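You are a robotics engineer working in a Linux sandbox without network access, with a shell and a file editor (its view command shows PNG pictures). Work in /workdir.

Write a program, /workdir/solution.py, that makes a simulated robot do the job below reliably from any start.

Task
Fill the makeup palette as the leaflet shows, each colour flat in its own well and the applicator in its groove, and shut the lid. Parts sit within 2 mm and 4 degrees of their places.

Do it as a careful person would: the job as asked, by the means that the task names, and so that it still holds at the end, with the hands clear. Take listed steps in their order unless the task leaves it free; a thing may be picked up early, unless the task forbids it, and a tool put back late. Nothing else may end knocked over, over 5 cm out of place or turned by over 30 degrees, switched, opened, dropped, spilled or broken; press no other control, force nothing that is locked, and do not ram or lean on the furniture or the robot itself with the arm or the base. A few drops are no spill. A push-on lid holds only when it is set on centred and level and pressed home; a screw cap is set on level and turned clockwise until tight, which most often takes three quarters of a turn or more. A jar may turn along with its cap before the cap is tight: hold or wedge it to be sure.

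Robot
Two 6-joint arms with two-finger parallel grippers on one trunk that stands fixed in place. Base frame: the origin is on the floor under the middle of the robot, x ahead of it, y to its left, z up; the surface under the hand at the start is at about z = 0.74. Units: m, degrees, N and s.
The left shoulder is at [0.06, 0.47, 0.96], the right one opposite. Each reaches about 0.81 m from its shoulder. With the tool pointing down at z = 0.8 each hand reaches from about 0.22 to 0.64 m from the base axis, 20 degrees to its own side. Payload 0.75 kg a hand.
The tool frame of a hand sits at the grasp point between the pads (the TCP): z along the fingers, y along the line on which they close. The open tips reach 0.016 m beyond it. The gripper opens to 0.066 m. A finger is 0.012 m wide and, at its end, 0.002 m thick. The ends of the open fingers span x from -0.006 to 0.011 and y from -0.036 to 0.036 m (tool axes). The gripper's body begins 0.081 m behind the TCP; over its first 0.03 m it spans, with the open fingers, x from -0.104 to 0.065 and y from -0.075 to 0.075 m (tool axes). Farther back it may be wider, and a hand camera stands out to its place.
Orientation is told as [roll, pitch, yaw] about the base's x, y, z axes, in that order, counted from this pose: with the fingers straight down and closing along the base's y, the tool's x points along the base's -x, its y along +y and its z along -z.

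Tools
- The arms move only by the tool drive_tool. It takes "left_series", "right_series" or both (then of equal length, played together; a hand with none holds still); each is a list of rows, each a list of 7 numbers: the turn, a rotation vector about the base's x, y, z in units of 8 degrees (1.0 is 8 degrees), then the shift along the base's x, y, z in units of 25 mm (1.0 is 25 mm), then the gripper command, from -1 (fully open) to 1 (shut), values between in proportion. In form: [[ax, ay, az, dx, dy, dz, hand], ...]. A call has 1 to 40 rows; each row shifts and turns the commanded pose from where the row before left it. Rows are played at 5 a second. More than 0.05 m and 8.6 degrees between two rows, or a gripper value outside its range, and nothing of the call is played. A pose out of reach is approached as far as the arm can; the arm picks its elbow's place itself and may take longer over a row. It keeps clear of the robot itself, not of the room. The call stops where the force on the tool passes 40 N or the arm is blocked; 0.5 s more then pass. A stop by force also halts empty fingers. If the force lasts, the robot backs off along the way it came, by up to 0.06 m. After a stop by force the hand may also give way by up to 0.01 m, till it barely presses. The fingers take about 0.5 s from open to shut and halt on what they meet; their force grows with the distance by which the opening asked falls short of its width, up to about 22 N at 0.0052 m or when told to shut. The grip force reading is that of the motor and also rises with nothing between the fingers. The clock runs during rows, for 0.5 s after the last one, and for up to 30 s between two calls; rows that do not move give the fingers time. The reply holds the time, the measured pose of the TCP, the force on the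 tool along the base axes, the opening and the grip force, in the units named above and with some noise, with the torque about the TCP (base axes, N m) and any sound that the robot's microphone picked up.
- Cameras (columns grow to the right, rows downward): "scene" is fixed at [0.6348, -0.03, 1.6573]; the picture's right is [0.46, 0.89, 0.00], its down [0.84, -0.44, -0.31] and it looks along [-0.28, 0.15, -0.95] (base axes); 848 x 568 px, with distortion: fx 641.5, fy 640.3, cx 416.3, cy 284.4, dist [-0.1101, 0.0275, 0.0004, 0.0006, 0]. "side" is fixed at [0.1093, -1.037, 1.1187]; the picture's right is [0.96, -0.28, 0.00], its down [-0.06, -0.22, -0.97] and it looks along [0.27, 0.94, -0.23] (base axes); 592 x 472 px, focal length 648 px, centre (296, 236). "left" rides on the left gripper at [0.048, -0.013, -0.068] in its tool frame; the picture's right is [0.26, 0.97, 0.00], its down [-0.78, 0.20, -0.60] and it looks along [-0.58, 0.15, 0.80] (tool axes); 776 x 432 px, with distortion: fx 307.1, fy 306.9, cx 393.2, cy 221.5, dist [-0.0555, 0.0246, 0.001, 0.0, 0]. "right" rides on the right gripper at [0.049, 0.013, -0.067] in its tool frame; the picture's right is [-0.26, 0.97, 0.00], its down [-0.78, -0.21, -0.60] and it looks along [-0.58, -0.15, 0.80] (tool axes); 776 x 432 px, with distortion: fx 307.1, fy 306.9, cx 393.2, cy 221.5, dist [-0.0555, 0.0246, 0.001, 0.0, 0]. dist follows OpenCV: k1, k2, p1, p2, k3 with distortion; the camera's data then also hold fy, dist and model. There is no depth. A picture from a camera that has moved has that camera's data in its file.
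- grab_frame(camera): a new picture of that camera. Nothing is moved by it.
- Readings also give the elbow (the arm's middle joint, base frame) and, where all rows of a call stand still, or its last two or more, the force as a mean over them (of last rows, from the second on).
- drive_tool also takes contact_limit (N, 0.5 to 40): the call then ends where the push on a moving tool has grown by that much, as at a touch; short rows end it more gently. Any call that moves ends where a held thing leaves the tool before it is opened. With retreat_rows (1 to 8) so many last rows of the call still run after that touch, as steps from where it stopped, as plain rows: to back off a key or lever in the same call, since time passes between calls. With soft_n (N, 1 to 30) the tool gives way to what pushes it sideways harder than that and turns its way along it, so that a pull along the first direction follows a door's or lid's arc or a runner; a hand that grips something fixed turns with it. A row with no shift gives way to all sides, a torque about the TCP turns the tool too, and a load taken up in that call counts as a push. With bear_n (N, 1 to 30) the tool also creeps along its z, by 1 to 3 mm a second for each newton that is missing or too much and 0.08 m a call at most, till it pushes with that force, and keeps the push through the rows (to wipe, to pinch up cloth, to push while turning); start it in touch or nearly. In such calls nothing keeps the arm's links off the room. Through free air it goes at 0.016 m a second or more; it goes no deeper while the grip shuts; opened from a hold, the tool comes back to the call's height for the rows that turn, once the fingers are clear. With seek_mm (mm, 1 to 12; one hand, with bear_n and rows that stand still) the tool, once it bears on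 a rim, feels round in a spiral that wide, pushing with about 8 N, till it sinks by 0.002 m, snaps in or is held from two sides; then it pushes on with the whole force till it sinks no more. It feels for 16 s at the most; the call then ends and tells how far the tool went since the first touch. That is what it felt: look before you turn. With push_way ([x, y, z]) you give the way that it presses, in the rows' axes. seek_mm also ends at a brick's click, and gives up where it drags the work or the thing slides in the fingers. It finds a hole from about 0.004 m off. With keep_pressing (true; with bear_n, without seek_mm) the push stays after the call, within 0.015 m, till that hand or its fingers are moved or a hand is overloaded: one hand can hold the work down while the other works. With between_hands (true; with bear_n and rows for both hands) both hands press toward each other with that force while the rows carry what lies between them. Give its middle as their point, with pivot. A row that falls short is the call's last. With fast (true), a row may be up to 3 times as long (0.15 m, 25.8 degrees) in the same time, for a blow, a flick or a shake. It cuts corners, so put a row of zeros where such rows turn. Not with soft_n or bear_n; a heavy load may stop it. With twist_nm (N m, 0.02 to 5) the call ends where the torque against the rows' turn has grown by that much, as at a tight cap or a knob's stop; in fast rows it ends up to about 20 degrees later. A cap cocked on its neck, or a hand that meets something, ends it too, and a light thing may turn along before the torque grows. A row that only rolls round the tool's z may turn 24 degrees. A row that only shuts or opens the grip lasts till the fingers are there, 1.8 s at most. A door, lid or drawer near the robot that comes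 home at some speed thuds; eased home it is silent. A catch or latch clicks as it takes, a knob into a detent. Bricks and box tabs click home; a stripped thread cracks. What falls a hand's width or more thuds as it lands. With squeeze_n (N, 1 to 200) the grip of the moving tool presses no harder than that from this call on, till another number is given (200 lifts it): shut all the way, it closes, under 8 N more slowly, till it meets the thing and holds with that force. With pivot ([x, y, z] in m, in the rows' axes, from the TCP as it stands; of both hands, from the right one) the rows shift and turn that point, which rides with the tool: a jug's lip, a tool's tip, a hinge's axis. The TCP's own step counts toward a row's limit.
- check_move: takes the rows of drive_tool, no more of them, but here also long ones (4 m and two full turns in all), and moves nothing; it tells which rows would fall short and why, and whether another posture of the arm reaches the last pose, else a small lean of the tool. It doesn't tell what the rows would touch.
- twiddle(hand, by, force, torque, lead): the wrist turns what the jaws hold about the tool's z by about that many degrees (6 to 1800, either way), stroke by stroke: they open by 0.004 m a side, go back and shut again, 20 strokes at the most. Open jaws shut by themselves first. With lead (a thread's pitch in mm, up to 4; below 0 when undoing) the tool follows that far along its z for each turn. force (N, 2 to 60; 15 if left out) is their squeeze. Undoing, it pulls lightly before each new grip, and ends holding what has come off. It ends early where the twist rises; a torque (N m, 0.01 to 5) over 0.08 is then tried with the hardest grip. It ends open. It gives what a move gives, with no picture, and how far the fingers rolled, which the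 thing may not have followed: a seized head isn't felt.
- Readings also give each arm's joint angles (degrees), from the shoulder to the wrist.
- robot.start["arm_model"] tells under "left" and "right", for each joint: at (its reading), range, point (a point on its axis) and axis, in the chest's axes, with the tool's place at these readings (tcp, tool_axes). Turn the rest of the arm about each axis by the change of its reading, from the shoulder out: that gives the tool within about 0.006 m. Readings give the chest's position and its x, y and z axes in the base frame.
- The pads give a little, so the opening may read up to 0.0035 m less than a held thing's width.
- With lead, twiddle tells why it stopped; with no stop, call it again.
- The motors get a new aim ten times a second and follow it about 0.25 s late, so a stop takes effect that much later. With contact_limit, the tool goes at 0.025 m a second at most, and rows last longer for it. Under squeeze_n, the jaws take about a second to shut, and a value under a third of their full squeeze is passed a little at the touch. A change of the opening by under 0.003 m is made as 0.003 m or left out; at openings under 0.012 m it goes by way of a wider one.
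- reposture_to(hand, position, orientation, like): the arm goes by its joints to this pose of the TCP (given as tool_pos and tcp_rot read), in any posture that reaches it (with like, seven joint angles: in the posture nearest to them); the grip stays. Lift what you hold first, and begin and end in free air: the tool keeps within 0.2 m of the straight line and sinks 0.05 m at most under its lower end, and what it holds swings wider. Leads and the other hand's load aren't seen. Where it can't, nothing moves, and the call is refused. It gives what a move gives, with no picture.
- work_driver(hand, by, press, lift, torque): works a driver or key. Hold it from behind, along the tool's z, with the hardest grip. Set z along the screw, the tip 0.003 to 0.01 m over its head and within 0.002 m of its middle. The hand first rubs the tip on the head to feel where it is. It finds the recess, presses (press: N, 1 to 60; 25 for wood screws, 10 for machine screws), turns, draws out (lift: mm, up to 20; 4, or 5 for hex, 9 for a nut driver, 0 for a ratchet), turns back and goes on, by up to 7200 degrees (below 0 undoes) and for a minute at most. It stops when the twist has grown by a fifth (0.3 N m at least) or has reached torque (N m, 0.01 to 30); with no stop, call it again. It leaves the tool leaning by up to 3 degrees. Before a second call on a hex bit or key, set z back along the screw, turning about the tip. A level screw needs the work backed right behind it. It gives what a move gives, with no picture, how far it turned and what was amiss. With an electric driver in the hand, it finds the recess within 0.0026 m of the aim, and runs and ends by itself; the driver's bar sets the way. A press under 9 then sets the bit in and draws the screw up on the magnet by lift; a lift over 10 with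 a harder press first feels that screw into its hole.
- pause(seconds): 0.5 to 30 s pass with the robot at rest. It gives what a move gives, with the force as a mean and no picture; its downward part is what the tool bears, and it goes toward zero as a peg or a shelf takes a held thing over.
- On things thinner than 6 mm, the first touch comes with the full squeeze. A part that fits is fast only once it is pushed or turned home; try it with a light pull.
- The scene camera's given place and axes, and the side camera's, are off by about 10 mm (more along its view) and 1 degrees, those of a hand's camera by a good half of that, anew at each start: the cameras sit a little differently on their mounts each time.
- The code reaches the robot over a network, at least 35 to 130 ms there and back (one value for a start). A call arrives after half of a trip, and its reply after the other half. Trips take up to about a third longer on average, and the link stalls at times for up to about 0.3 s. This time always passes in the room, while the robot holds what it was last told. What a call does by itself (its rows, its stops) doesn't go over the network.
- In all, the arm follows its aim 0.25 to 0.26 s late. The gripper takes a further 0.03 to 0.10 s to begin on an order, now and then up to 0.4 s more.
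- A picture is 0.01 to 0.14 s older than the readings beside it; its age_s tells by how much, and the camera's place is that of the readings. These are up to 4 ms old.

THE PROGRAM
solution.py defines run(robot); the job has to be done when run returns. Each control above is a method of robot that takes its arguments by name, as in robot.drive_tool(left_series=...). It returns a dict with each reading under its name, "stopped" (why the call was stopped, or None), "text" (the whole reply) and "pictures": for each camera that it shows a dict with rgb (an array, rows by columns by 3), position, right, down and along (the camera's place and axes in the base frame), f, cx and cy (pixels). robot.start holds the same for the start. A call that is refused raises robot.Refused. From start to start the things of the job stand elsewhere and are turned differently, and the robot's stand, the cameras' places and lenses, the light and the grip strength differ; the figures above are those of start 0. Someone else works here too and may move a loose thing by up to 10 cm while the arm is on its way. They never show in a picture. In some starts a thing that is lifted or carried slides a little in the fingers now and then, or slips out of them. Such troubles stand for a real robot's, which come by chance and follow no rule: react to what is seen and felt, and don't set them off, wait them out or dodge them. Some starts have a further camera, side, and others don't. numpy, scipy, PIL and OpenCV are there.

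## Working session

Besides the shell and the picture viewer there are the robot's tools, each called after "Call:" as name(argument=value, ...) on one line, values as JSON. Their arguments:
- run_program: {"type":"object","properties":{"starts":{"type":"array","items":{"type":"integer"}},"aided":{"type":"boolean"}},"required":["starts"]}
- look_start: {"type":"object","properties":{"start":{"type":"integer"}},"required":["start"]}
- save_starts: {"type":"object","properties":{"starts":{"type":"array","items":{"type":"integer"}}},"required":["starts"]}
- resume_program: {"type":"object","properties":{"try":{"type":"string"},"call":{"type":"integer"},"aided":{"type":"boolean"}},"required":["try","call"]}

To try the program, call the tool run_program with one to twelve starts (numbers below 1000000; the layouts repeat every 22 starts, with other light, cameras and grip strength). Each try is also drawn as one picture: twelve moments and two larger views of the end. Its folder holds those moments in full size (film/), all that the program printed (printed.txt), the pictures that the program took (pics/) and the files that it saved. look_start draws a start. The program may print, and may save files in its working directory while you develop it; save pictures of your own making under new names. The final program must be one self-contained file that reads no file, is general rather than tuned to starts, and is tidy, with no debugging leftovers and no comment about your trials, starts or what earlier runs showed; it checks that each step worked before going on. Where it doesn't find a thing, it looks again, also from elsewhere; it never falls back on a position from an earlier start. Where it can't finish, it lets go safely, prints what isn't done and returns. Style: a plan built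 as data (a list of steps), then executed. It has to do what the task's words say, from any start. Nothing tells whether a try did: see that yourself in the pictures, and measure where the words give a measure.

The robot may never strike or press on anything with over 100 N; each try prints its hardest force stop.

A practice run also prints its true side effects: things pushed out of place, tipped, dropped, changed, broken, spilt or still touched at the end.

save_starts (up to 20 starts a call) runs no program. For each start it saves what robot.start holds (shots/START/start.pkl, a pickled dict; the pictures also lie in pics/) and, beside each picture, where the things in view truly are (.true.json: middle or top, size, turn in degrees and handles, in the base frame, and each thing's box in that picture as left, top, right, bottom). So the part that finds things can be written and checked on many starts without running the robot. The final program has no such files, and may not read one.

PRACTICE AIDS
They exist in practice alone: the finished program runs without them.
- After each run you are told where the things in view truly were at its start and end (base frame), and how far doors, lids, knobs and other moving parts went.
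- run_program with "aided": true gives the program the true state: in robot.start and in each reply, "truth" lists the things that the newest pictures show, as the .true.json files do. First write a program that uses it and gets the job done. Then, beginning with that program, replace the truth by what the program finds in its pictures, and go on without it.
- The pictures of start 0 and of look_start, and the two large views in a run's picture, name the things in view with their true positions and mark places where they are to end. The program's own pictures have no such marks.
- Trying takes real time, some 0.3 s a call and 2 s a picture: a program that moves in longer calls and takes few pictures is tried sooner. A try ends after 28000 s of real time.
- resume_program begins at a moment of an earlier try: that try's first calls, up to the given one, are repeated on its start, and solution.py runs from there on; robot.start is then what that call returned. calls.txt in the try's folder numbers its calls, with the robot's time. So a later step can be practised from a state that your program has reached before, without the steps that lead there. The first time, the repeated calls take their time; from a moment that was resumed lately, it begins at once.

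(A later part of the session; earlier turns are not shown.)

```bash
cd /workdir; sed -n 290,560p src/g_job.py; cat dev/hook.py dev/ed.py dev/drop.py
```

```text
        """Grips the part by its upper half, or as low as it gets on the palette, and lifts it."""
        arm, point, before = stance.arm, grip_point(stance), part.pose
        arm.go_straight(hand_pose(stance, before[:3, 3] + 8 * UP), 8)
        self.sight.see_part(self.sight.shoot(arm), part, first=False)
        if not self.lies_as(part, before, stance, 8):
            raise Mishap(f"the {part.name} doesn't lie as it seemed to")
        top, width = part.pose[:3, 3], part.width_across(part.pose, stance.heading)
        goal = top - GRIP_DEPTH * UP
        if off_palette(self.sight.palette, top) < 0:
            goal[2] = TABLE + PALETTE_HEIGHT + TIP_OVERHANG
        arm.open_to(width + 9)
        part.missed.append(stance.heading)
        for last in (False, False, True):
            missing = arm.sink(point, goal, 1.4, top[2] - goal[2] - 1)
            if last or (abs(missing[2]) < 1.3 and norm(missing[:2]) < 2.2):
                break
            dbg('again', missing)
            arm.go_straight(hand_pose(stance, top + 6 * UP), 8)
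        arm.relax()
        if arm.height_of(point) > max(goal[2] + 1.9, top[2] - 1.2):
            raise Mishap(f"the fingers don't get round the {part.name}")
        arm.open_to(0)
        dbg('grip', missing, 'now', goal - carry(arm.tool, point), 'width', round(arm.width, 1))
        quarter = 0 if part.half == ROUND else 90 * round(wrap(yaw_of(part.pose) - stance.heading) / 90)
        held = inv(arm.tool) @ pose(top, rot_z(stance.heading + quarter))
        held[1, 3] = 0
        self.load, part.pose, part.not_at = Load(part, stance, held, part.pose), None, []
        self.check_grip()
        part.missed = []
        arm.rise_to(TRAVEL_LEVEL)
        self.check_grip()

    def check_grip(self):
        part, stance, held, _ = self.load
        if not -4.5 < stance.arm.width - 2 * part.half[int(abs(held[1, 1]) > 0.7)] < 1.5:
            raise Mishap(f"the {part.name} is not squarely between the fingers")

    def poised(self, stance, target, height):
        """The tool pose, as near to the stance as can be, that holds the load level at this height over the target."""
        frame = self.load.part.twin(target, yaw_of(hand_pose(stance, UP) @ self.load.held))
        return pose(height * UP) @ frame @ inv(self.load.held)

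    def release(self, arm):
        self.load = None
        arm.open_to(arm.width + 7)
        arm.rise_to(TRAVEL_LEVEL)

    def set_down(self, stance, target):
        """Lays the load on the table or back on its rails."""
        arm, part, held = stance.arm, self.load.part, self.load.held
        self.travel(arm, self.poised(stance, target, TRAVEL_LEVEL + 3 - target[2, 3]))
        self.check_grip()
        arm.go_straight(self.poised(stance, target, 14), 7)
        arm.sink(held[:3, 3], target[:3, 3] + UP, 2.0, 2)
        arm.press(held[:3, 3], target[2, 3] - 1)
        arm.relax()
        dbg('set down', carry(arm.tool, held[:3, 3]) - target[:3, 3])
        self.release(arm)
        part.pose = target

    def look_at_load(self):
        """Looks where the load sits in the fingers and where the palette lies."""
        self.check_grip()
        part, stance, held, _ = self.load
        shot = self.sight.shoot(stance.arm)
        self.load = self.load._replace(held=self.sight.see_held(shot, part, held))
        self.sight.see_palette(shot, [carry(self.load.held, part.hull(1))])

    def insert(self, part, stance):
        """Lowers the load into its well and lets go only once it has entered."""
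        arm = stance.arm
        self.travel(arm, self.poised(stance, self.sight.palette @ part.seat, WELL_DEPTH + 22))
        self.look_at_load()
        for _ in range(4):
            arm.go_straight(self.poised(stance, self.sight.palette @ part.seat, WELL_DEPTH + 6), 6)
            self.look_at_load()
            base, brim = carry(self.load.held, -PART_HEIGHT * UP), (self.sight.palette @ part.well)[:3, 3]
            depth = arm.height_of(grip_point(stance)) - TIP_OVERHANG - arm.height_of(base)
            arm.sink(base, brim - 0.8 * UP, 0.8, 1.6)
            arm.press(base, brim[2] - min(depth, WELL_DEPTH))
            dbg('pressed: free', round(depth, 1), 'at', carry(arm.tool, base) - brim)
            dbg('truth', part)
            if brim[2] - arm.height_of(base) < WELL_DEPTH - 0.7:
                arm.rock(base)
                self.sight.calibration.loosen("palette", (1, 1, 0, 0, 0, 0.6))
            arm.relax()
            dbg('at release:', carry(arm.tool, base) - brim)
            dbg('truth', part)
            if brim[2] - arm.height_of(base) > (CHAMFER + np.clip(depth, 1.5, 3.4)) / 2:
                return self.release(arm)
        raise Mishap(f"the {part.name} doesn't go into its well")

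    def examine(self, part, stance=None):
        """Looks at the well from two places and tells whether the part lies flat in it."""
        seat = self.sight.palette @ part.seat
        over, sights = seat[:3, 3] + 30 * UP, carry(seat, part.outline(2)[0])
        if stance is None:
            stance = self.hover(stances(self.arms, ALL_ROUND, (18, 34)), [over], sights)
        stance.arm.open_to(50)
        views = [self.sight.palette_view(self.sight.shoot(stance.arm), part)]
        asides = np.array([(-45, 0, 10), (-30, 35, 10), (-30, -35, 10), (35, 0, 25), (0, 0, 55)])
        self.hover([stance], over + asides @ rot_z(stance.heading).T, sights)
        views.append(self.sight.palette_view(self.sight.shoot(stance.arm), part))
        lie, flat = lie_of(part, views)
        dbg('truth', part)
        if flat:
            part.seated, part.pose = lie, None
        else:
            part.pose = None if lie is None else self.sight.palette @ lie
        return part.seated is not None

    def inspect(self):
        """Looks over the filled palette, and more closely at any part that doesn't show in its well."""
        self.locate_palette()
        view = self.survey()
        fit = self.sight.best_palette(view, [self.sight.palette], (10, 10, 1, 0.2, 0.2, 5), (6, 4, 3, 2), 0.7)
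        for part in self.parts:
            if part.seated is not None and not (fit and has_colour(view, part, fit.pose @ part.seated, PALETTE_COLOUR)):
                dbg('doubtful', part.name)
                part.seated, part.pose = None, self.sight.palette @ part.seat
        for part in self.parts:
            self.fill(part)

    # ---- the lid

    def best_hook(self, palette):
        """The easiest way to hook the open lid, or None. Fingers that lie along the lid are best."""
        room, lid_room, hooks = Room(self.sight.table, None, SHUT_FINGERS), Room(None, palette), []
        for stance in stances(self.arms, ALL_ROUND, range(10, 81, 10)):
            crossing = hand_pose(stance, UP)[:3, 2] @ lid_frame(palette, LID_OPEN)[:3, 2]
            hooks += [Hook((crossing / 0.45) ** 2 + (along / 70) ** 2 + (stance.tilt / 70) ** 2 + depth / 40,
                           stance, along, depth) for along, depth in HOOK_PLACES]
        best, least = None, np.inf
        for hook in sorted(hooks, key=lambda hook: hook.strain):
            if hook.strain >= least:
                break
            way, strain = hook_way(palette, hook, (LID_OPEN, 80, LID_FALLS)), hook.strain
            for place in way:
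                strain += room.tightness(hook.stance, place) / 3 if strain < least else 0
            if strain < least and lid_room.gaps(hand_pose(hook.stance, way[2]))[3] > 8:
                best, least = hook, strain
        dbg('hook', round(least, 1), best and (best.stance.arm.name, best.stance[1:], best[2:]))
        return best

    def shut_lid(self):
        """Tips the lid with the shut fingertips till it sinks by itself; the catch clicks as it takes."""
        self.locate_palette()
        hook = self.best_hook(self.sight.palette)
        if hook is None:
            raise Mishap("no hand reaches behind the lid")
        arm, way = hook.stance.arm, hook_way(self.sight.palette, hook, np.arange(LID_OPEN, LID_FALLS, -3))
        clear, ready, behind, *arc = (hand_pose(hook.stance, place) for place in way)
        arm.open_to(0)
        self.travel(arm, clear)
        arm.go_straight(ready, 6)
        dbg('ready', step_of(inv(ready) @ arm.tool))
        arm.go_straight(behind, 6)
        dbg('behind', step_of(inv(behind) @ arm.tool))
        arm.clicked = False
        arm.follow(list(map(arm.joints_for, arc)))
        arm.play(arm.rest(15))
        dbg('lid', arm.clicked, ROBOT.truth.get('palette lid', {}).get('now'))
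        if not arm.clicked:
            self.press_lid()
        self.lid_is_shut = True

    def press_lid(self):
        """Presses on a front corner of the lid, which tells by its height whether it is down."""
        self.survey()
        corners = carry(self.sight.palette, [(75, -56, 30), (-75, -56, 30)])
        stance = self.hover(stances(self.arms, ALL_ROUND), corners, corners)
        arm, point = stance.arm, grip_point(stance)
        arm.open_to(0)
        arm.clicked = False
        arm.sink(point, np.r_[carry(arm.tool, point)[:2], TABLE + PALETTE_HEIGHT + 2], 4, 0)
        arm.press(point, TABLE + PALETTE_HEIGHT)
        arm.relax()
        height = arm.height_of(point) - TABLE - PALETTE_HEIGHT
        arm.rise_to(TRAVEL_LEVEL)
        dbg('lid height', height, arm.clicked)
        if not arm.clicked and not 6 < height < 11:
            raise Mishap("the lid is not shut")

    # ---- after a mishap, and at the end

    def let_go(self):
        """Puts back what is still held, or failing that lowers it where it is, and lifts the hands off the work."""
        if self.load is not None:
            part, stance, held, source = self.load
            try:
                self.check_grip()
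                stance.arm.rise_to(TRAVEL_LEVEL)
                self.set_down(stance, source)
            except Mishap:
                if stance.arm.width > part.half[1]:
                    place = carry(stance.arm.tool, held[:3, 3])
                    stance.arm.sink(held[:3, 3], np.r_[place[:2], TABLE + PART_HEIGHT], 10, 0)
                self.release(stance.arm)
        for arm in self.arms:
            if arm not in self.parked:
                if arm.grip == 1:
                    arm.open_to(arm.width + 6)
                arm.rise_to(TRAVEL_LEVEL)

    def clear_hands(self):
        self.let_go()
        self.park(*self.arms)


def hook_way(palette, hook, angles):
    """The fingertips' places: far from and near to the open lid's edge, behind it, and on it at each angle."""
    _, stance, along, depth = hook
    fingers, way = hand_pose(stance, UP)[:3, 2], []
    for angle in angles:
        lid = lid_frame(palette, angle)
        x, y, z = fingers @ lid[:3, :3]
        overlap = min(depth / max(y, 0.01), (PALETTE_HALF[0] + along * np.sign(x)) / max(abs(x), 0.01))
        way.append(carry(lid, (along, depth - LID_LENGTH, 4 + (max(z, 0) + 0.3) * overlap)))
        if len(way) == 1:
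            behind = way[0] + 10 * lid[:3, 2]
            way = [behind - (overlap + 28) * fingers, behind - (overlap + 8) * fingers, behind, way[0]]
    return way


# ---------------------------------------------------------------- the plan

Step = namedtuple("Step", "name action essential")     # without an essential step the later ones make no sense
TRIES = 8


def make_plan(job):
    *pans, applicator = (Step(f"put the {part.name} in its place", partial(job.fill, part), False) for part in job.parts)
    return [
        Step("find the palette and the parts", job.survey, True),
        *(Step(f"calibrate the {arm.name} arm", partial(job.calibrate, arm), True) for arm in reversed(job.arms)),
        Step("set the scene camera right", partial(job.survey, register=True), True),
        Step("bring the wells and the lid within reach", job.bring_palette_near, False),
        *pans,
        Step("keep the lid within reach", job.bring_palette_near, False),
        applicator,
        Step("check that every part lies in its place", job.inspect, True),
        Step("shut the lid", job.shut_lid, True),
    ]


def carry_out(job, step):
    """Tries a step till it works, setting things straight in between, and tells whether it did."""
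    for attempt in range(TRIES):
        try:
            job.let_go()
            if attempt:
                job.locate_palette()
            step.action()
            return True
        except Exception as trouble:
            dbg('MISHAP', repr(trouble) if isinstance(trouble, Mishap) else _tb.format_exc())
            print(f"{step.name}: {trouble}")
    return False


def run(robot):
    job = Job(robot)
    for step in make_plan(job):
        if not carry_out(job, step) and step.essential:
            break
    carry_out(job, Step("clear the hands", job.clear_hands, True))
    not_done = [f"the {part.name} is not in its place" for part in job.parts if part.seated is None]
    not_done += ["the lid is not shut"] * (not job.lid_is_shut) + ["the hands are not clear"] * (len(job.parked) < 2)
    print("Not done: " + "; ".join(not_done) if not_done else "The palette is filled and shut.")


import pickle as _pickle, time as _time, traceback as _tb
_LOG=[]
def dbg(*a,level=1):
    if a[0]=='truth':
        p=a[1]; n=p.name if p.half==STICK else p.name+(' eyeshadow pan' if p.half==ROUND else ' pan'); T=ROBOT.truth
        if n not in T or 'makeup palette' not in T: return
        w=T['makeup palette']; W=pose(np.array(w['centre'][:2]+[.754])*1000,rot_z(w['yaw']))@pose((0,-2,0))
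        a=('TRUTH',n,carry(inv(W@p.well),np.array(T[n]['centre'])*1000+[0,0,4]),'tilt',T[n].get('tilt'),'yaw',T[n].get('yaw',0)-w['yaw'],'palette',w['centre'],w['yaw'])
    line=f'[{len(ROBOT.log)-1}] '+' '.join(str(x) for x in a); _LOG.append(('  ' if level>1 else '')+line)
    if a[0]=='MISHAP' and 'Traceback' in a[1]: print(line); raise SystemExit
class _Logged:
    def __init__(s,r):
        s._r=r; s.start=r.start; s.Refused=r.Refused; s.log=[('start',{},r.start)]; s.truth={}
        s._note(r.start)
    def _note(s,rep):
        for t in rep.get('truth',[]) or []: s.truth[t['name']]=t
    def __getattr__(s,n):
        f=getattr(s._r,n)
        def g(**k):
            rep=f(**k); s._note(rep)
            d={a:b for a,b in rep.items() if a!='text' or rep.get('stopped') or 'heard' in b or 'sound' in b or 'short' in b or 'microphone' in b}
            if d.get('pictures'): d['pictures']={c:{a:b for a,b in p.items() if a!='rgb'} for c,p in d['pictures'].items()}
            s.log.append((n,k,d))
            if 'text' in d and n!='grab_frame': dbg('TEXT',[l for l in d['text'].split('\n') if not l.startswith(('left_','right_','chest','time_s','truth'))])
            return rep
        return g
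_STATES={}; _shoot=Sight.shoot
def _hook(self,arm):
    shot=_shoot(self,arm)
    _STATES[len(ROBOT.log)-1]=dict(width=shot.width,camera=arm.camera_at(shot.joints),tool=arm.tool_at(shot.joints),palette=None if self.palette is None else self.palette.copy(),seated=[p.seated for p in self.parts],poses=[p.pose for p in self.parts],gain=self.gains.get(arm.name),arm=arm.name)
    return shot
Sight.shoot=_hook
_run=run
def run(robot):
    global ROBOT
    ROBOT=r=_Logged(robot); np.set_printoptions(suppress=True,precision=2,linewidth=200,legacy='1.25')
    try: _run(r)
    except SystemExit: pass
    except Exception: dbg(_tb.format_exc())
    finally:
        r.log[0]=('start',{},{**robot.start,'pictures':{c:{a:b for a,b in p.items() if a!='rgb'} for c,p in robot.start['pictures'].items()}})
        _pickle.dump(r.log,open('log.pkl','wb')); _pickle.dump(_STATES,open('states.pkl','wb')); open('debug.txt','w').write('\n'.join(_LOG)); print('calls',len(r.log),'cpu',round(_time.process_time(),1))
def sub(f,a,b):
    f='/workdir/src/'+{'a':'a_geometry','b':'b_things','c':'c_vision','d':'d_arm','e':'e_sight','f':'f_routes','g':'g_job'}[f]+'.py'
    s=open(f).read(); assert s.count(a)==1,(f,s.count(a),a); open(f,'w').write(s.replace(a,b))
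def between(f,a,b,new):
    f='/workdir/src/'+{'a':'a_geometry','b':'b_things','c':'c_vision','d':'d_arm','e':'e_sight','f':'f_routes','g':'g_job'}[f]+'.py'
    s=open(f).read(); assert s.count(a)==1,(f,s.count(a),a); i=s.index(a); j=len(s) if b is None else s.index(b,i+1); open(f,'w').write(s[:i]+new+s[j:])

# dev only: lets each part fall once, somewhere on its first carry, to exercise the recovery
_dropped=set(); _move=Bench.move
def _dropping_move(self,arm,goal):
    if not self.load or self.load.part.name in _dropped: return _move(self,arm,goal)
    _dropped.add(self.load.part.name); self.parked.discard(arm)
    rng=np.random.default_rng(int(abs(self.sight.palette[0,3])*1000)+len(_dropped))
    path=self.room.route(arm,goal,[carry(self.load.held,self.load.part.hull())]); k=max(1,int(len(path)*rng.uniform(.15,.85)))
    arm.follow(path[:k]); dbg('DROP',self.load.part.name,arm.tip_at(arm.joints)); arm.open_to(arm.width+6); arm.open_to(0); arm.follow(path[k:])
Bench.move=_dropping_move
```

```bash
cd /workdir; cat src/e_sight.py
```

```text
# ---------------------------------------------------------------- where things truly are

ARM_DOUBT = np.r_[1, 1, 1, 0.2, 0.2, 0.2, 1, 1, 1, 2, 2, 2, 0.4, 0.4, 0.4]
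LOOK_DOUBT = np.array([0.25, 0.25, 0.25, 0.12, 0.12, 0.12])

Shot = namedtuple("Shot", "arm picture joints width")


class Calibration:
    """A Kalman filter over the errors of both arms and the poses of the palette and of one part."""

    def __init__(self, arms):
        self.arms, self.frames, self.doubts = arms, {}, {}
        self.slots = {"left": np.r_[0:15], "right": np.r_[15:30], "palette": np.r_[30:36], "part": np.r_[36:42]}
        self.covariance = np.diag(np.r_[ARM_DOUBT, ARM_DOUBT, np.ones(12)] ** 2)

    def expect(self, name, frame, doubt):
        """Forgets what was known of this thing's pose."""
        slot = self.slots[name]
        self.covariance[slot] = self.covariance[:, slot] = 0
        self.covariance[slot, slot], self.frames[name], self.doubts[name] = np.square(doubt), frame, doubt

    def loosen(self, name, doubt):
        self.covariance[self.slots[name], self.slots[name]] += np.square(doubt)

    def learn(self, shot, name, fit, depth_doubt):
        """Takes in a pose that was fitted to a hand's picture. One that is far off means that the thing has moved."""
        arm, used = shot.arm, np.r_[self.slots[shot.arm.name], self.slots[name]]
        seen = inv(arm.camera_at(shot.joints)) @ fit.pose
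        ray = np.r_[inv(seen)[:3, 3], 0, 0, 0] * depth_doubt
        noise = inv(0.3 * fit.information + 1e-4 * np.eye(6)) + np.diag(LOOK_DOUBT ** 2) + np.outer(ray, ray)

        def mismatch(step):
            camera = arm.camera_at(shot.joints, arm.errors + step[:15])
            return step_of(inv(self.frames[name] @ nudge(step[15:])) @ camera @ seen)

        def linearised():
            slopes = np.zeros((6, len(self.covariance)))
            slopes[:, used] = jacobian(mismatch, np.zeros(21))
            return slopes, mismatch(np.zeros(21))

        slopes, miss = linearised()
        if miss @ np.linalg.solve(slopes @ self.covariance @ slopes.T + noise, miss) > 40:
            dbg('moved', name, miss)
            self.expect(name, self.frames[name] @ nudge(miss * (1, 1, 0, 0, 0, 1)), self.doubts[name])
            slopes, miss = linearised()
        gain = self.covariance @ slopes.T @ inv(slopes @ self.covariance @ slopes.T + noise)
        change, kept = -gain @ miss, np.eye(len(gain)) - gain @ slopes
        self.covariance = kept @ self.covariance @ kept.T + gain @ noise @ gain.T
        for each in self.arms:
            each.errors = each.errors + change[self.slots[each.name]]
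        for each, frame in self.frames.items():
            self.frames[each] = frame @ nudge(change[self.slots[each]])
        return arm.camera_at(shot.joints) @ seen


def fit_mount(shots):
    """The camera's pose on the gripper, from pictures of the fingers at several openings; None if they don't show."""
    arm, shifts = shots[0].arm, grid(*[np.arange(-14, 15, 2)] * 2, np.arange(-12, 13, 4))
    views = {View(shot.picture, arm.stated_mount): partial(finger_edges, shot.width) for shot in shots}
    guesses = [guess for view, model in views.items() for guess in likely_poses(view, [np.eye(4)], model, shifts, 3, 2)]
    fits = [fit_edges(views, guess, (4, 4, 4, 0.6, 0.6, 0.6), (10, 8, 5, 3, 3), TIP) for guess in guesses]
    best = max(fits, key=lambda fit: fit.count)
    dbg('mount', [round(f.support, 2) for f in fits], step_of(best.pose))
    return inv(best.pose) @ arm.stated_mount if best.support > 0.6 else None


class Sight:
    """Takes the pictures and keeps what they have shown."""

    def __init__(self, robot, arms, parts):
        self.robot, self.parts, self.calibration = robot, parts, Calibration(arms)
        self.scene_pose = stated_pose(robot.start["pictures"]["scene"])
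        self.colours, self.gains = defaultdict(list), defaultdict(partial(np.ones, 3))
        self.table, self.palette, self.palette_is_sure = None, None, False

    def shoot(self, arm):
        picture = self.robot.grab_frame(camera=arm.name)["pictures"][arm.name]
        return Shot(arm, picture, arm.inverse(stated_pose(picture) @ inv(arm.stated_mount)), arm.width)

    def view(self, shot, hidden=()):
        """The view of a hand's camera without the fingers and without these further bodies in the tool frame."""
        view = View(shot.picture, shot.arm.camera_at(shot.joints), self.gains[shot.arm.name])
        return view.hiding(shot.arm.tool_at(shot.joints), [*finger_hulls(shot.width), *hidden])

    def balance(self, camera, view, palette):
        """The palette's known colour tells each camera's brightness and colour cast."""
        seen = view.colour_at(palette, grid(np.arange(-86, 30, 36), (-46, -10, 26, 62), [0]))
        if seen is not None:
            red, green, blue = seen / view.gain
            self.colours[camera].append((red if red < 245 else max(red, 1.24 * green), green, blue))      # if washed out
            self.gains[camera] = PALETTE_COLOUR / np.median(self.colours[camera], 0)

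    # ---- the palette

    def best_palette(self, view, guesses, spread, reaches, needed):
        views = {view: partial(palette_edges, self.parts)}
        fits = [fit_edges(views, guess, spread, reaches, tolerance=0.4 + 0.4 * reaches[-1]) for guess in guesses]
        best = max(fits, key=lambda fit: fit.count * fit.support ** 2)
        dbg('palette fit', round(best.support, 2), best.count, level=2)
        return best if best.support > needed and best.count > (40 if best.support > 0.9 else 70) else None

    def search_palette(self, view, spread=(10, 10, 15, 1, 1, 5)):
        """Looks for the palette anywhere and turned any way."""
        searches = palette_guesses(view, self.parts, np.array([*WORK_MIDDLE, TABLE + PALETTE_HEIGHT]), 350)
        fits = (self.best_palette(view, guesses, spread, (6, 4, 3, 2), 0.7) for guesses in searches)
        return next(filter(None, fits), None)

    def expect_palette(self, frame):
        self.palette, self.palette_is_sure = levelled(frame, TABLE + PALETTE_HEIGHT), False
        self.calibration.expect("palette", self.palette, (20, 20, 0.3, 0.1, 0.1, 3))

    def scene_view(self, register):
        """A view from the scene camera, and whether it shows the palette.

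        With register the palette's known pose sets the camera's pose right, unless it has plainly moved."""
        picture = self.robot.grab_frame(camera="scene")["pictures"]["scene"]
        view, first = View(picture, self.scene_pose), self.palette is None
        fit = self.search_palette(view) if first or register else self.search_palette(view, (10, 10, 1, 0.2, 0.2, 5))
        if fit:
            self.balance("scene", view, fit.pose)
            change = None if first else step_of(inv(self.palette) @ fit.pose)
            dbg('scene palette', round(fit.support, 2), change)
            moved = first or norm(change[:2]) > (40 if register else 7) or abs(change[5]) > 4
            if moved:
                self.expect_palette(fit.pose)
            if first or (register and not moved):
                self.scene_pose = self.palette @ inv(fit.pose) @ self.scene_pose
        return View(picture, self.scene_pose, self.gains["scene"]), fit is not None

    def see_palette(self, shot, hidden=(), from_afar=False):
        """Fits the palette at or near its place. A close view may mistake one well for the next, so it looks no farther."""
        view, expected = self.view(shot, hidden), self.palette
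        fit = self.best_palette(view, [expected], (4, 4, 4, 1.5, 1.5, 1.5), (8, 5, 3, 3), 0.85)
        for reach, swing, needed in ((45, 9, 0.85), (120, 24, 0.75)) if from_afar else ((12, 6, 0.62),):
            if not fit:
                frames = [expected @ pose(rotation=rot_z(yaw)) for yaw in range(-swing, swing + 1, 3)]
                shifts = grid(*[np.arange(-reach, reach + 1, 3)] * 2, [0])
                guesses = likely_poses(view, frames, partial(palette_edges, self.parts), shifts, 3.5, 5)
                spread = (10, 10, 10, 3, 3, 3) if from_afar else (4, 4, 4, 1.5, 1.5, 1.5)
                fit = self.best_palette(view, [expected, *guesses], spread, (10, 6, 6, 3, 3), needed)
        if not fit:
            self.palette_is_sure = False
            raise Mishap("the palette is not where it was")
        self.palette_is_sure |= from_afar
        self.balance(shot.arm.name, view, fit.pose)
        self.calibration.loosen("palette", (0.2, 0.2, 0, 0, 0, 0.1))
        self.palette = self.calibration.learn(shot, "palette", fit, 0.002)
        dbg('palette', round(fit.support, 2), fit.count, step_of(inv(expected) @ self.palette), level=1 + (fit.support > 0.85 and apart(expected, self.palette) < 2))

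    # ---- the parts

    def search_part(self, view, part, centre, radius):
        """The part's pose, or None: not at a place that has proved empty, in another's well or on the leaflet."""
        barred = part.not_at + [self.palette @ other.seat for other in self.parts if other.seated is not None]
        for found in part_finds(view, part, part_guesses(view, part, centre, radius)):
            on_leaflet = self.table is not None and self.table.before_leaflet(found[None, :3, 3]) < 0
            if not on_leaflet and all(apart(found, place) > 6 for place in barred):
                return found
        return None

    def see_part(self, shot, part, first):
        """Finds a part that lies at or near where it is expected, and refines its pose look by look."""
        view, expected = self.view(shot), part.pose
        near = part_finds(view, part, near_guesses(view, part, expected))
        found = near[0] if near else self.search_part(view, part, expected[:3, 3], 120)
        if found is None:
            part.pose, part.not_at = None, [expected]
            raise Mishap(f"the {part.name} is not where it was")
        level = usual_level(self.palette, found)
        if level is None and (first or lean_of(inv(expected) @ found) > 6):
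            self.calibration.expect("part", found, (20, 20, 10, 15, 15, 20))
        elif first:
            self.calibration.expect("part", levelled(found, level), (20, 20, 0.4, 0.3, 0.3, 20))
        start = part.twin(found, yaw_of(self.calibration.frames["part"]))
        fit = fit_edges({view: partial(part_edges, part)}, start, (5, 5, 5, 1, 1, 3), (3, 3))
        seen = self.calibration.learn(shot, "part", fit, 0.015)
        part.pose = self.calibration.frames["part"]
        dbg('part', part.name, round(fit.support, 2), 'found', step_of(inv(expected) @ found)[:3], 'lean', round(lean_of(found), 1), 'residual', step_of(inv(part.pose) @ seen), 'z', round(part.pose[2, 3], 1), level=1 + (fit.support > 0.8 and norm((found - expected)[:3, 3]) < 6))

    def see_held(self, shot, part, expected):
        """The held part's pose in the tool frame. It may have slid and swung, but the pads keep it in their middle."""
        tool, view = shot.arm.tool_at(shot.joints), self.view(shot)
        across, views = abs(expected[1, :3]) > 0.7, {view: partial(part_edges, part)}
        start = tool @ expected
        starts = [pose((guess - start)[:3, 3]) @ start for guess in near_guesses(view, part, start)]
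        fits = []
        for swing in (0.5, 6):
            spread = np.r_[np.where(across, 0.5, (4, 4, 2)), np.where(across, swing, (0.3, 0.3, 1.5))]
            tries = [fit_edges(views, start, spread, (10, 6, 3, 3)) for start in starts]
            fits.append(max(tries, key=lambda fit: fit.count))
        best = fits[int(fits[0].support < 0.7 and fits[1].support > fits[0].support + 0.2)]
        dbg('held', [(round(f.support, 2), f.count, step_of(inv(tool @ expected) @ f.pose)) for f in fits], level=1 + (best is fits[0] and best.support > 0.7))
        if best.support < 0.5:
            return expected
        ray = view.eye(best.pose)       # a bright rim makes a part look nearer, so a small rise is not believed
        unreal = np.clip((inv(start) @ best.pose)[2, 3], -0.8, 3)
        return inv(tool) @ best.pose @ pose(-unreal * ray / ray[2])

    def palette_view(self, shot, doubtful):
        """The shot as a view in the palette's frame; the part that is in doubt has no say in where the palette is."""
        seat = inv(shot.arm.tool_at(shot.joints)) @ self.palette @ doubtful.seat
        self.see_palette(shot, [carry(seat, doubtful.hull(3))])
        view = self.view(shot)
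        view.pose = inv(self.palette) @ view.pose
        return view


def lie_of(part, views):
    """The part's pose at its well, from several views in the palette's frame, or None; and whether it sits flat."""
    models = {view: partial(part_edges, part, sunk=True) for view in views}
    starts = [part.seat, *near_guesses(views[0], part, part.seat @ pose(3 * UP))]
    spread = (3, 3, 3, 0.1 if part.half == STICK else 6, 6, 3)
    fits = [fit_edges(models, part.seat, spread, (3, 3))]
    fits += [fit_edges(models, start, spread, (10, 6, 3, 3)) for start in starts]
    best = max(fits, key=lambda fit: fit.count * (fit.pose[2, 3] > part.seat[2, 3] - 2))      # deeper lies only the empty well
    dbg('lie', part.name, round(best.support, 2), best.count, step_of(inv(part.seat) @ best.pose), 'highest', round(carry(inv(part.seat) @ best.pose, part.outline()[0])[:, 2].max(), 1))
    if best.support < 0.55 or best.pose[2, 3] < part.seat[2, 3] - 2 or not any(has_colour(view, part, best.pose) for view in views):
        return None, False
    offset = inv(part.seat) @ part.twin(best.pose, 0)
    if norm(offset[:2, 3]) > 2 or abs(yaw_of(offset)) > 4 or carry(offset, part.outline()[0])[:, 2].max() > 2.3:
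        return best.pose, False
    return fit_edges(models, part.seat, (0.6, 0.6, 0.001, 0.001, 0.001, 1), (4, 3)).pose, True
```

```bash
cd /workdir; cat src/c_vision.py
```

```text
# ---------------------------------------------------------------- pictures

# The colour rises toward the left of the tangent; the echo leads to a second such step close by.
Edges = namedtuple("Edges", "points tangents colours echoes")
Fit = namedtuple("Fit", "pose support count information")

HALF_SHADE = 0.15
DARKER, BLUER = -unit(np.ones(3)), unit(np.array([0.1, -0.3, 0.95]))
PALE_STEPS = {"white": (6, 2.5, 14), "highlighter": (0, 10, -3)}      # steps of colour that hold against light wood, too


def edges(points, tangents, colour, echo=0.0):
    return Edges(points, *(np.broadcast_to(field, points.shape) for field in (tangents, colour, echo)))


def joined(pieces):
    return Edges(*map(np.vstack, zip(*pieces)))


def sample(image, pixels):
    flat = pixels.reshape(-1, pixels.shape[-2], 2).astype(np.float32)
    pieces = [cv2.remap(image, flat[i:i + 30000], None, cv2.INTER_LINEAR) for i in range(0, len(flat), 30000)]
    return np.concatenate(pieces).reshape(pixels.shape[:-1] + image.shape[2:])


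def tint(rgb):
    """Brightness, redness and blueness on a log scale."""
    logs = np.log(np.maximum(rgb, 0) + 8)
    return np.stack([logs.mean(-1), logs[..., 0] - logs[..., 1], logs[..., 2] - logs[..., 1]], -1)


def stated_pose(picture):
    u, _, v = np.linalg.svd(np.array([picture["right"], picture["down"], picture["along"]], float).T)
    return pose(1000 * np.asarray(picture["position"]), u @ v)


class View:
    """A picture with its camera's pose and a mask of the pixels that nothing known hides."""

    def __init__(self, picture, camera_pose, gain=np.ones(3)):
        self.pose, self.gain = camera_pose, gain
        self.rgb = cv2.GaussianBlur(np.asarray(picture["rgb"], np.float32), (0, 0), 0.7) * np.float32(gain)
        self.focal = np.array([picture["f"], picture.get("fy", picture["f"])], float)
        self.centre = np.array([picture["cx"], picture["cy"]], float)
        self.distortion = np.array(picture.get("dist", np.zeros(5)), float)
        self.free = np.pad(np.ones(np.subtract(self.rgb.shape[:2], 6), np.float32), 3)

    def project(self, frame, points):
        seen = carry(inv(self.pose) @ frame, points)
        x, y = np.moveaxis(seen[..., :2] / np.maximum(seen[..., 2:], 1), -1, 0)
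        k1, k2, p1, p2, k3 = self.distortion
        r = np.minimum(x * x + y * y, 2.5)
        scale = 1 + r * (k1 + r * (k2 + r * k3))
        shear = np.where(r < 2.5, 2 * (p1 * y + p2 * x), 0)
        return np.stack([x * (scale + shear) + p2 * r, y * (scale + shear) + p1 * r], -1) * self.focal + self.centre

    def eye(self, frame):
        return carry(inv(frame), self.pose[:3, 3])

    def hiding(self, frame, hulls, margin=4):
        """The same view with the outlines of these convex bodies masked."""
        view = copy.copy(self)
        view.free = self.free.copy()
        for hull in hulls:
            corners = cv2.convexHull(np.clip(self.project(frame, hull), -9000, 9000).round().astype(np.int32))
            cv2.fillConvexPoly(view.free, corners, 0)
            cv2.polylines(view.free, [corners], True, 0, 2 * margin)
        return view

    def colour_at(self, frame, points):
        pixels = self.project(frame, points)[None]
        shown = sample(self.free, pixels)[0] > 0.99
        return np.median(sample(self.rgb, pixels)[0][shown], 0) if shown.sum() >= 4 else None

    def from_above(self, centre, half, cell):
        """The picture laid onto the level plane through centre: colours, mask and each cell's place."""
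        steps = np.arange(-half, half + cell / 2, cell)
        places = (grid(steps, steps, [0]) + centre).reshape(len(steps), len(steps), 3)
        pixels = self.project(np.eye(4), places)
        return sample(self.rgb, pixels), sample(self.free, pixels), places

    def across(self, frame, model):
        """Where the edges fall in the picture, and their normals there."""
        pixels = self.project(frame, model.points)
        along = unit(self.project(frame, model.points + 0.1 * model.tangents) - pixels)
        return pixels, np.c_[along[:, 1], -along[:, 0]]

    def find_edges(self, frame, model, reach):
        """Looks across each edge for its step of colour: pixels, normals, strengths, and which are in sight."""
        pixels, normals = self.across(frame, model)
        offsets = np.arange(-reach - 1, reach + 1.1, 0.5)
        lines = pixels[:, None] + offsets[:, None] * normals[:, None]
        echoes = lines + (self.project(frame, model.points + model.echoes) - pixels)[:, None]
        colours, free = (sample(self.rgb, lines) + sample(self.rgb, echoes)) / 2, sample(self.free, lines)
        levels = (colours * model.colours[:, None]).sum(2)
        steps = (levels[:, 2:] - levels[:, :-2]) / (norm(colours, axis=2).max(1)[:, None] + 20)
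        steps, offsets = steps * (free[:, 1:-1] > 0.99), offsets[1:-1]
        is_peak = steps[:, 1:-1] >= np.maximum(steps[:, :-2], steps[:, 2:])
        best = (is_peak * (steps * np.exp(-0.5 * (offsets / reach) ** 2))[:, 1:-1]).argmax(1) + 1
        before, peak, after = (steps[np.arange(len(best)), best + i] for i in (-1, 0, 1))
        in_sight = free[:, abs(np.arange(free.shape[1]) - free.shape[1] // 2) <= 4].min(1) > 0.99
        clear = in_sight & (peak >= np.maximum(before, after)) & (peak > 0.012)
        offset = offsets[best] + clear * 0.25 * (after - before) / np.maximum(2 * peak - before - after, 1e-9)
        return pixels + offset[:, None] * normals, normals, clear * np.clip(peak / 0.04, 0, 1), in_sight


def fit_edges(views, start, spread, reaches=(6, 3, 3), pivot=(0, 0, 0), tolerance=1.2):
    """Moves a frame, by about spread at most, till its edges match the pictures.

    views maps each View to a function that gives the edges to be seen from an eye point."""
    step, stiffness = np.zeros(6), np.diag(1 / np.square(spread))
    for reach in reaches:
        frame = start @ nudge(step, pivot)
        models = [model(view.eye(frame)) for view, model in views.items()]
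        found = [view.find_edges(frame, seen, reach) for view, seen in zip(views, models)]
        hits, normals, strength, in_sight = map(np.concatenate, zip(*found))

        def misses(trial):
            moved = start @ nudge(trial, pivot)
            pixels = np.vstack([view.project(moved, seen.points) for view, seen in zip(views, models)])
            return np.where(in_sight, ((pixels - hits) * normals).sum(1), 0)

        slopes = jacobian(misses, step)
        for _ in range(5):
            miss = misses(step)
            weighted = slopes.T * (2 * strength / (1 + (5 * miss / reach) ** 2))
            step = step - np.linalg.solve(weighted @ slopes + stiffness, weighted @ miss + stiffness @ step)
    matched = (strength > 0) & (abs(misses(step)) < tolerance)
    return Fit(start @ nudge(step, pivot), matched.sum() / max(in_sight.sum(), 1), int(matched.sum()), weighted @ slopes)


def likely_poses(view, frames, model, shifts, blur, count):
    """Tries every frame at every shift and returns the few, well apart, at which the edges agree best."""
    logs = cv2.GaussianBlur(np.log(view.rgb + 10), (0, 0), blur)
    slopes = [cv2.Sobel(logs, -1, *axis) * view.free[..., None] * (blur / 8) for axis in ((1, 0), (0, 1))]
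    scores = []
    for frame in frames:
        seen = model(view.eye(frame))
        seen = Edges(*(field[::1 + len(field) // 200] for field in seen))
        normals, pixels = view.across(frame, seen)[1], view.project(frame, seen.points + shifts[:, None])
        rise = sum((sample(slope, pixels) * seen.colours).sum(2) * normals[:, i] for i, slope in enumerate(slopes))
        scores.append(np.tanh(rise / 0.08).sum(1))
    scores, chosen = np.array(scores), []
    for _ in range(count):
        i, j = np.unravel_index(scores.argmax(), scores.shape)
        chosen.append(frames[i] @ pose(shifts[j]))
        alike = [abs(wrap(yaw_of(frame) - yaw_of(frames[i]))) < 10 for frame in frames]
        scores[np.ix_(alike, norm(shifts - shifts[j], axis=1) < 7)] = -np.inf
    return chosen


# ---------------------------------------------------------------- what the fingers, parts and palette look like

def finger_edges(width, _eye):
    """The outline of both fingertips as the hand's camera sees it, in the tool frame."""
    lines = [((13.6, 12.8, -10.5), (8.3, 1.7, 15.5), 12), ((9.1, 0, 15.5), (-1.5, 0, 15.5), 8),
             ((-1.5, 0, 15.5), (-14.3, 3.45, -20.5), 16)]
    pieces = []
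    for side in (1, -1):
        for start, end, count in lines:
            points = np.linspace(start, end, count + 4)[2:-2] + (0, width / 2, 0)
            pieces.append(edges(points * (1, side, 1), unit(np.subtract(end, start)) * (side, 1, side), DARKER))
    return joined(pieces)


def finger_hulls(width):
    blade = [(9.1, 0, 15.5), (8.3, 2, 15.5), (-1.5, 0, 15.5), (-1.5, 2, 15.5),
             (21, 5, -40), (20, 25.5, -40), (-21, 5.3, -40), (-21, 25.5, -40)]
    knuckle = [rot_y(angle)[:, 0] * 24.5 + (-2, y, -46) for angle in range(0, 360, 20) for y in (8, 33)]
    plate = grid((-10, 10), (8, 38), (-50, -75))
    return [(np.array(hull) + (0, width / 2, 0)) * (1, side, 1) for hull in (blade, knuckle, plate) for side in (1, -1)]


def left_of(normals):
    return np.cross(UP, normals)


def part_edges(part, eye, sunk=False):
    if part.half == STICK:
        return applicator_edges(eye, sunk)
    level = part.colour.mean()
    rim = np.interp(level, (170, 240, 255), (RIM_WIDTH, 0.55, 0.05))      # light colours merge with the bright rim
    step = PALE_STEPS.get(part.name, part.colour - level + 0.05 * (level - 150))
    points, normals = part.outline(-rim, 2.0)
    return edges(points - POWDER_DEPTH * UP, left_of(normals), unit(np.array(step)))


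def silhouette(middle, half, radius, eye, count):
    """Points and tangents round a box with rounded edges as it is seen from eye."""
    toward = unit(eye - middle)
    aside = unit(np.cross(toward, (1, 0, 0)))
    angles = np.radians(np.arange(7.5, 375, 15))[:, None]
    normals = np.cos(angles) * aside + np.sin(angles) * np.cross(toward, aside)
    corners = middle + np.sign(normals) * np.subtract(half, radius) + radius * normals
    way = np.r_[0, np.cumsum(norm(np.diff(corners, axis=0), axis=1))]
    marks = np.linspace(0, way[-1], count, endpoint=False)
    points, ahead = (np.stack([np.interp(marks + on, way, axis) for axis in corners.T], 1) for on in (0, 0.05))
    return points, unit(ahead - points)


def applicator_edges(eye, sunk):
    """The two white tips and the black handle, without joints and shaded undersides. Sunk, the handle has no outline."""
    tip, handle, pieces = ((8, 4, 4), 3.8, -DARKER), ((34, 3.4, 3.4), 1.5, DARKER), []
    for middle, (half, radius, colour) in ((-42, tip), (42, tip), (0, handle))[:2 if sunk else 3]:
        points, tangents = silhouette((middle, 0, -4), half, radius, eye, 30)
        lit = np.cross(tangents, unit(eye - points))[:, 2] > -0.3
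        used = lit & (abs(abs(points[:, 0]) - 34) > 3)
        pieces.append(edges(points[used], tangents[used], colour))
    return joined(pieces)


def palette_edges(parts, eye):
    """The palette's rim, its empty wells and the parts that lie in the others."""
    points, normals = outline(PALETTE_HALF, spacing=4, corner=8)
    plain = (normals[:, 1] < 0.5) | (abs(abs(points[:, 0]) - HINGE_X) > 16)
    plain &= (unit(points - eye) * normals).sum(1) > -0.05      # a side that faces the eye shows no clear edge
    pieces = [edges(points[plain] - 0.3 * UP, left_of(normals[plain]), BLUER)]
    for part in parts:
        if part.seated is not None:
            seen = part_edges(part, carry(inv(part.seated), eye), sunk=True)
            pieces.append(edges(carry(part.seated, seen.points), seen.tangents @ part.seated[:3, :3].T, seen.colours))
            continue
        points, normals = part.outline(WELL_PLAY + CHAMFER)
        points = carry(part.well, points)
        facing = (unit(points - eye) * normals).sum(1)
        far, near = facing > 0.15, facing < -0.3        # on the far side the wall shows below the chamfer
        pieces.append(edges(points[far], left_of(normals[far]), DARKER, -CHAMFER * (normals[far] + UP)))
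        pieces.append(edges(points[near] - 0.3 * normals[near], left_of(normals[near]), DARKER))
    return joined(pieces)


# ---------------------------------------------------------------- finding things

def colour_distance(rgb, colour, shade=0.0):
    """How unlike rgb is to the colour as it looks in so much shade."""
    wanted = tint(colour) - (shade, 0, 0)
    slack = 0.09 + 0.2 * norm(wanted[..., 1:], axis=-1, keepdims=True)
    return norm((tint(rgb) - wanted) / np.where([True, False, False], 0.4, slack), axis=-1)


def peaks(scores, places, count, apart):
    """The indices of the highest scores, of which no two lie closer than apart."""
    scores, chosen = scores.copy(), []
    for _ in range(count):
        index = np.unravel_index(scores.argmax(), scores.shape)
        chosen.append((index, scores[index]))
        scores[..., norm(places - places[index[-2:]], axis=2) < apart] = -np.inf
    return chosen


def part_guesses(view, part, centre, radius, count=5, cell=1.5):
    """Level poses within radius of centre at which a patch has the part's colour and shape."""
    rgb, free, places = view.from_above(centre, radius + part.half[0] + 6, cell)
    ground = np.float32(cv2.medianBlur(np.uint8(np.clip(rgb, 0, 255)), 37))
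    stands_out = np.clip(colour_distance(rgb, ground) / 0.6 - 0.3, 0, 1) * free

    def likeness(colour):
        return np.float32(np.exp(-0.25 * colour_distance(rgb, colour) ** 2) * stands_out)

    def patch(yaw, half, at=0.0):
        steps = cell * np.arange(-(part.half[0] + 6) // cell, (part.half[0] + 6) // cell + 1.5)
        x, y, _ = abs(grid(steps, steps, [0]) @ rot_z(yaw) - (at, 0, 0)).T
        beyond = np.hypot(x, y) - half[0] if half == ROUND else np.maximum(x - half[0], y - half[1])
        inside, around = beyond < -1, (beyond > 1) & (beyond < 5)
        return np.float32(inside / inside.sum() - around / around.sum()).reshape(len(steps), -1)

    body = np.maximum(likeness(part.colour), likeness(np.minimum(1.25 * part.colour, 255)))      # as it is, or washed out
    yaws = {ROUND: [0], OBLONG: range(0, 180, 10), STICK: range(0, 180, 4)}[part.half]
    if part.half == STICK:
        tips = likeness(np.array([225.0, 222, 215]))
        scores = [np.minimum(*(cv2.filter2D(tips, -1, patch(yaw, (7.5, 4), end)) for end in (-42.5, 42.5)))
                  + cv2.filter2D(body, -1, patch(yaw, (35, 4))) for yaw in yaws]
    else:
        scores = [cv2.filter2D(body, -1, patch(yaw, part.half)) for yaw in yaws]
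    scores = np.where(norm(places - centre, axis=2) <= radius, np.array(scores), 0)
    return [pose(places[index[1:]], rot_z(yaws[index[0]]))
            for index, score in peaks(scores, places, count, 12) if score > 0.12]


def has_colour(view, part, frame, *unlike):
    """Whether the face at this pose is more like the part than like any other of its shape, or like these colours."""
    seen = view.colour_at(frame, grid(*(np.linspace(-0.6 * half, 0.6 * half, 7) for half in part.half), [0]))
    if seen is None:
        return False
    rivals = [colour for name, half, _, colour in LEAFLET if half == part.half and name != part.name]
    own, *others = colour_distance(seen, np.array([part.colour, *rivals, *unlike]), HALF_SHADE)
    return own < min([2.8, *others])


def near_guesses(view, part, expected):
    """The expected pose, and poses around it at which the edges or the colour suggest the part."""
    shifts = grid(*[np.arange(-12, 13, 1.5)] * 2, [0])
    return [expected, *likely_poses(view, [expected], partial(part_edges, part), shifts, 1.5, 2),
            *part_guesses(view, part, expected[:3, 3], 18, 1, 1.0)]


def part_finds(view, part, guesses):
    """The poses, fitted from these guesses, at which the view shows the part; the clearest first."""
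    fit = partial(fit_edges, {view: partial(part_edges, part)})
    sharp = 0.7 if part.name == "black" else 1.0       # the shadow of a pan looks much like the black one
    fits = []
    for guess in guesses:
        if norm((view.pose - guess)[:3, 3]) > 400:
            fits.append(fit(guess, (5, 5, 0.1, 0.1, 0.1, 8), (3, 2)))
            continue
        for reaches in ((10, 6, 3, 3), (3, 2, 2)):
            flat, leaning = (fit(guess, (15, 15, 12, lean, lean, 8), reaches, tolerance=sharp) for lean in (0.3, 10))
            fits.append(leaning if flat.support < 0.85 and leaning.support > flat.support + 0.12 else flat)
            ray, rise = (view.pose - fits[-1].pose)[:3, 3], (fits[-1].pose - guess)[2, 3]
            if rise < 4:
                break
            guess = pose(-rise * ray / ray[2]) @ fits[-1].pose      # a dark gap round it may have made it look nearer
    fits = [fit for fit in fits if TABLE + 2 < fit.pose[2, 3] < RAIL_LEVEL + PART_HEIGHT + 2 and shows(view, part, fit)]
    return [fit.pose for fit in sorted(fits, key=lambda fit: -fit.count)]


def shows(view, part, fit):
    whole = len(part_edges(part, view.eye(fit.pose)).points)
    return fit.support > 0.75 and fit.count > 0.4 * whole and has_colour(view, part, fit.pose)


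def palette_guesses(view, parts, centre, radius):
    """Poses of the palette, turned any way, on the most rose-coloured areas within radius of centre."""
    rgb, free, places = view.from_above(centre, radius, 4.0)
    _, red, blue = np.moveaxis(tint(rgb), -1, 0)
    usable = (free > 0.99) & (rgb.max(2) > 0.6 * np.median(rgb.max(2)[free > 0.99]))
    rose = np.float32(np.clip(red + blue - np.median((red + blue)[usable]), 0, 0.12) * usable)
    shifts = grid(np.arange(-24, 25, 4), np.arange(-24, 25, 4), [0])
    cell = norm(view.pose[:3, 3] - centre) / view.focal[0]
    for index, _ in peaks(cv2.GaussianBlur(rose, (0, 0), 11), places, 3, 90):
        frames = [pose(places[index], rot_z(yaw)) for yaw in range(0, 360, 5)]
        yield likely_poses(view, frames, partial(palette_edges, parts), shifts, 2.2 / cell, 4)


class Table:
    """The table from above: how far each place is from the nearest board or edge, and where the leaflet stands."""

    CELL, HALF = 4.0, 400.0

    def __init__(self, view, palette, last_row):
        self.last_row = last_row        # the leaflet stands behind the last row of parts
        rgb, free, places = view.from_above(np.array([*WORK_MIDDLE, TABLE]), self.HALF, self.CELL)
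        bright, red, blue = np.moveaxis(tint(cv2.GaussianBlur(rgb, (0, 0), 0.7)), -1, 0)
        shown, behind = free > 0.99, places[..., 0] > last_row + 35
        yellow = red - blue > np.percentile((red - blue)[shown & behind], 85) - 0.23
        lit = np.median(bright[shown & yellow & ~behind])
        own = off_palette(palette, places) < 14
        bare = own | shown & (yellow & (bright > lit - 0.9) | ~behind & (bright > lit + 0.1))
        self.gaps = self.CELL * cv2.distanceTransform(cv2.medianBlur(np.uint8(bare), 3), cv2.DIST_L2, 5)
        paper = np.uint8(shown & behind & ~yellow & ~own)
        for operation, size in ((cv2.MORPH_OPEN, 3), (cv2.MORPH_CLOSE, 9), (cv2.MORPH_OPEN, 15)):
            paper = cv2.morphologyEx(paper, operation, np.ones((size, size)))
        foot = np.where(paper, places[..., 0], 2000).min(0)
        self.marks, self.foot = places[0, :, 1], cv2.erode(foot[None], np.ones((1, 13)))[0]

    def gap(self, points):
        cells = (np.asarray(points)[:, :2] - WORK_MIDDLE + self.HALF) / self.CELL
        return sample(self.gaps, cells[None, :, ::-1]).min()

    def before_leaflet(self, points):
        """How far the points are in front of the leaflet, which leans back."""
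        return (np.interp(points[:, 1], self.marks, self.foot) + 0.3 * (points[:, 2] - TABLE) - points[:, 0]).min()
```

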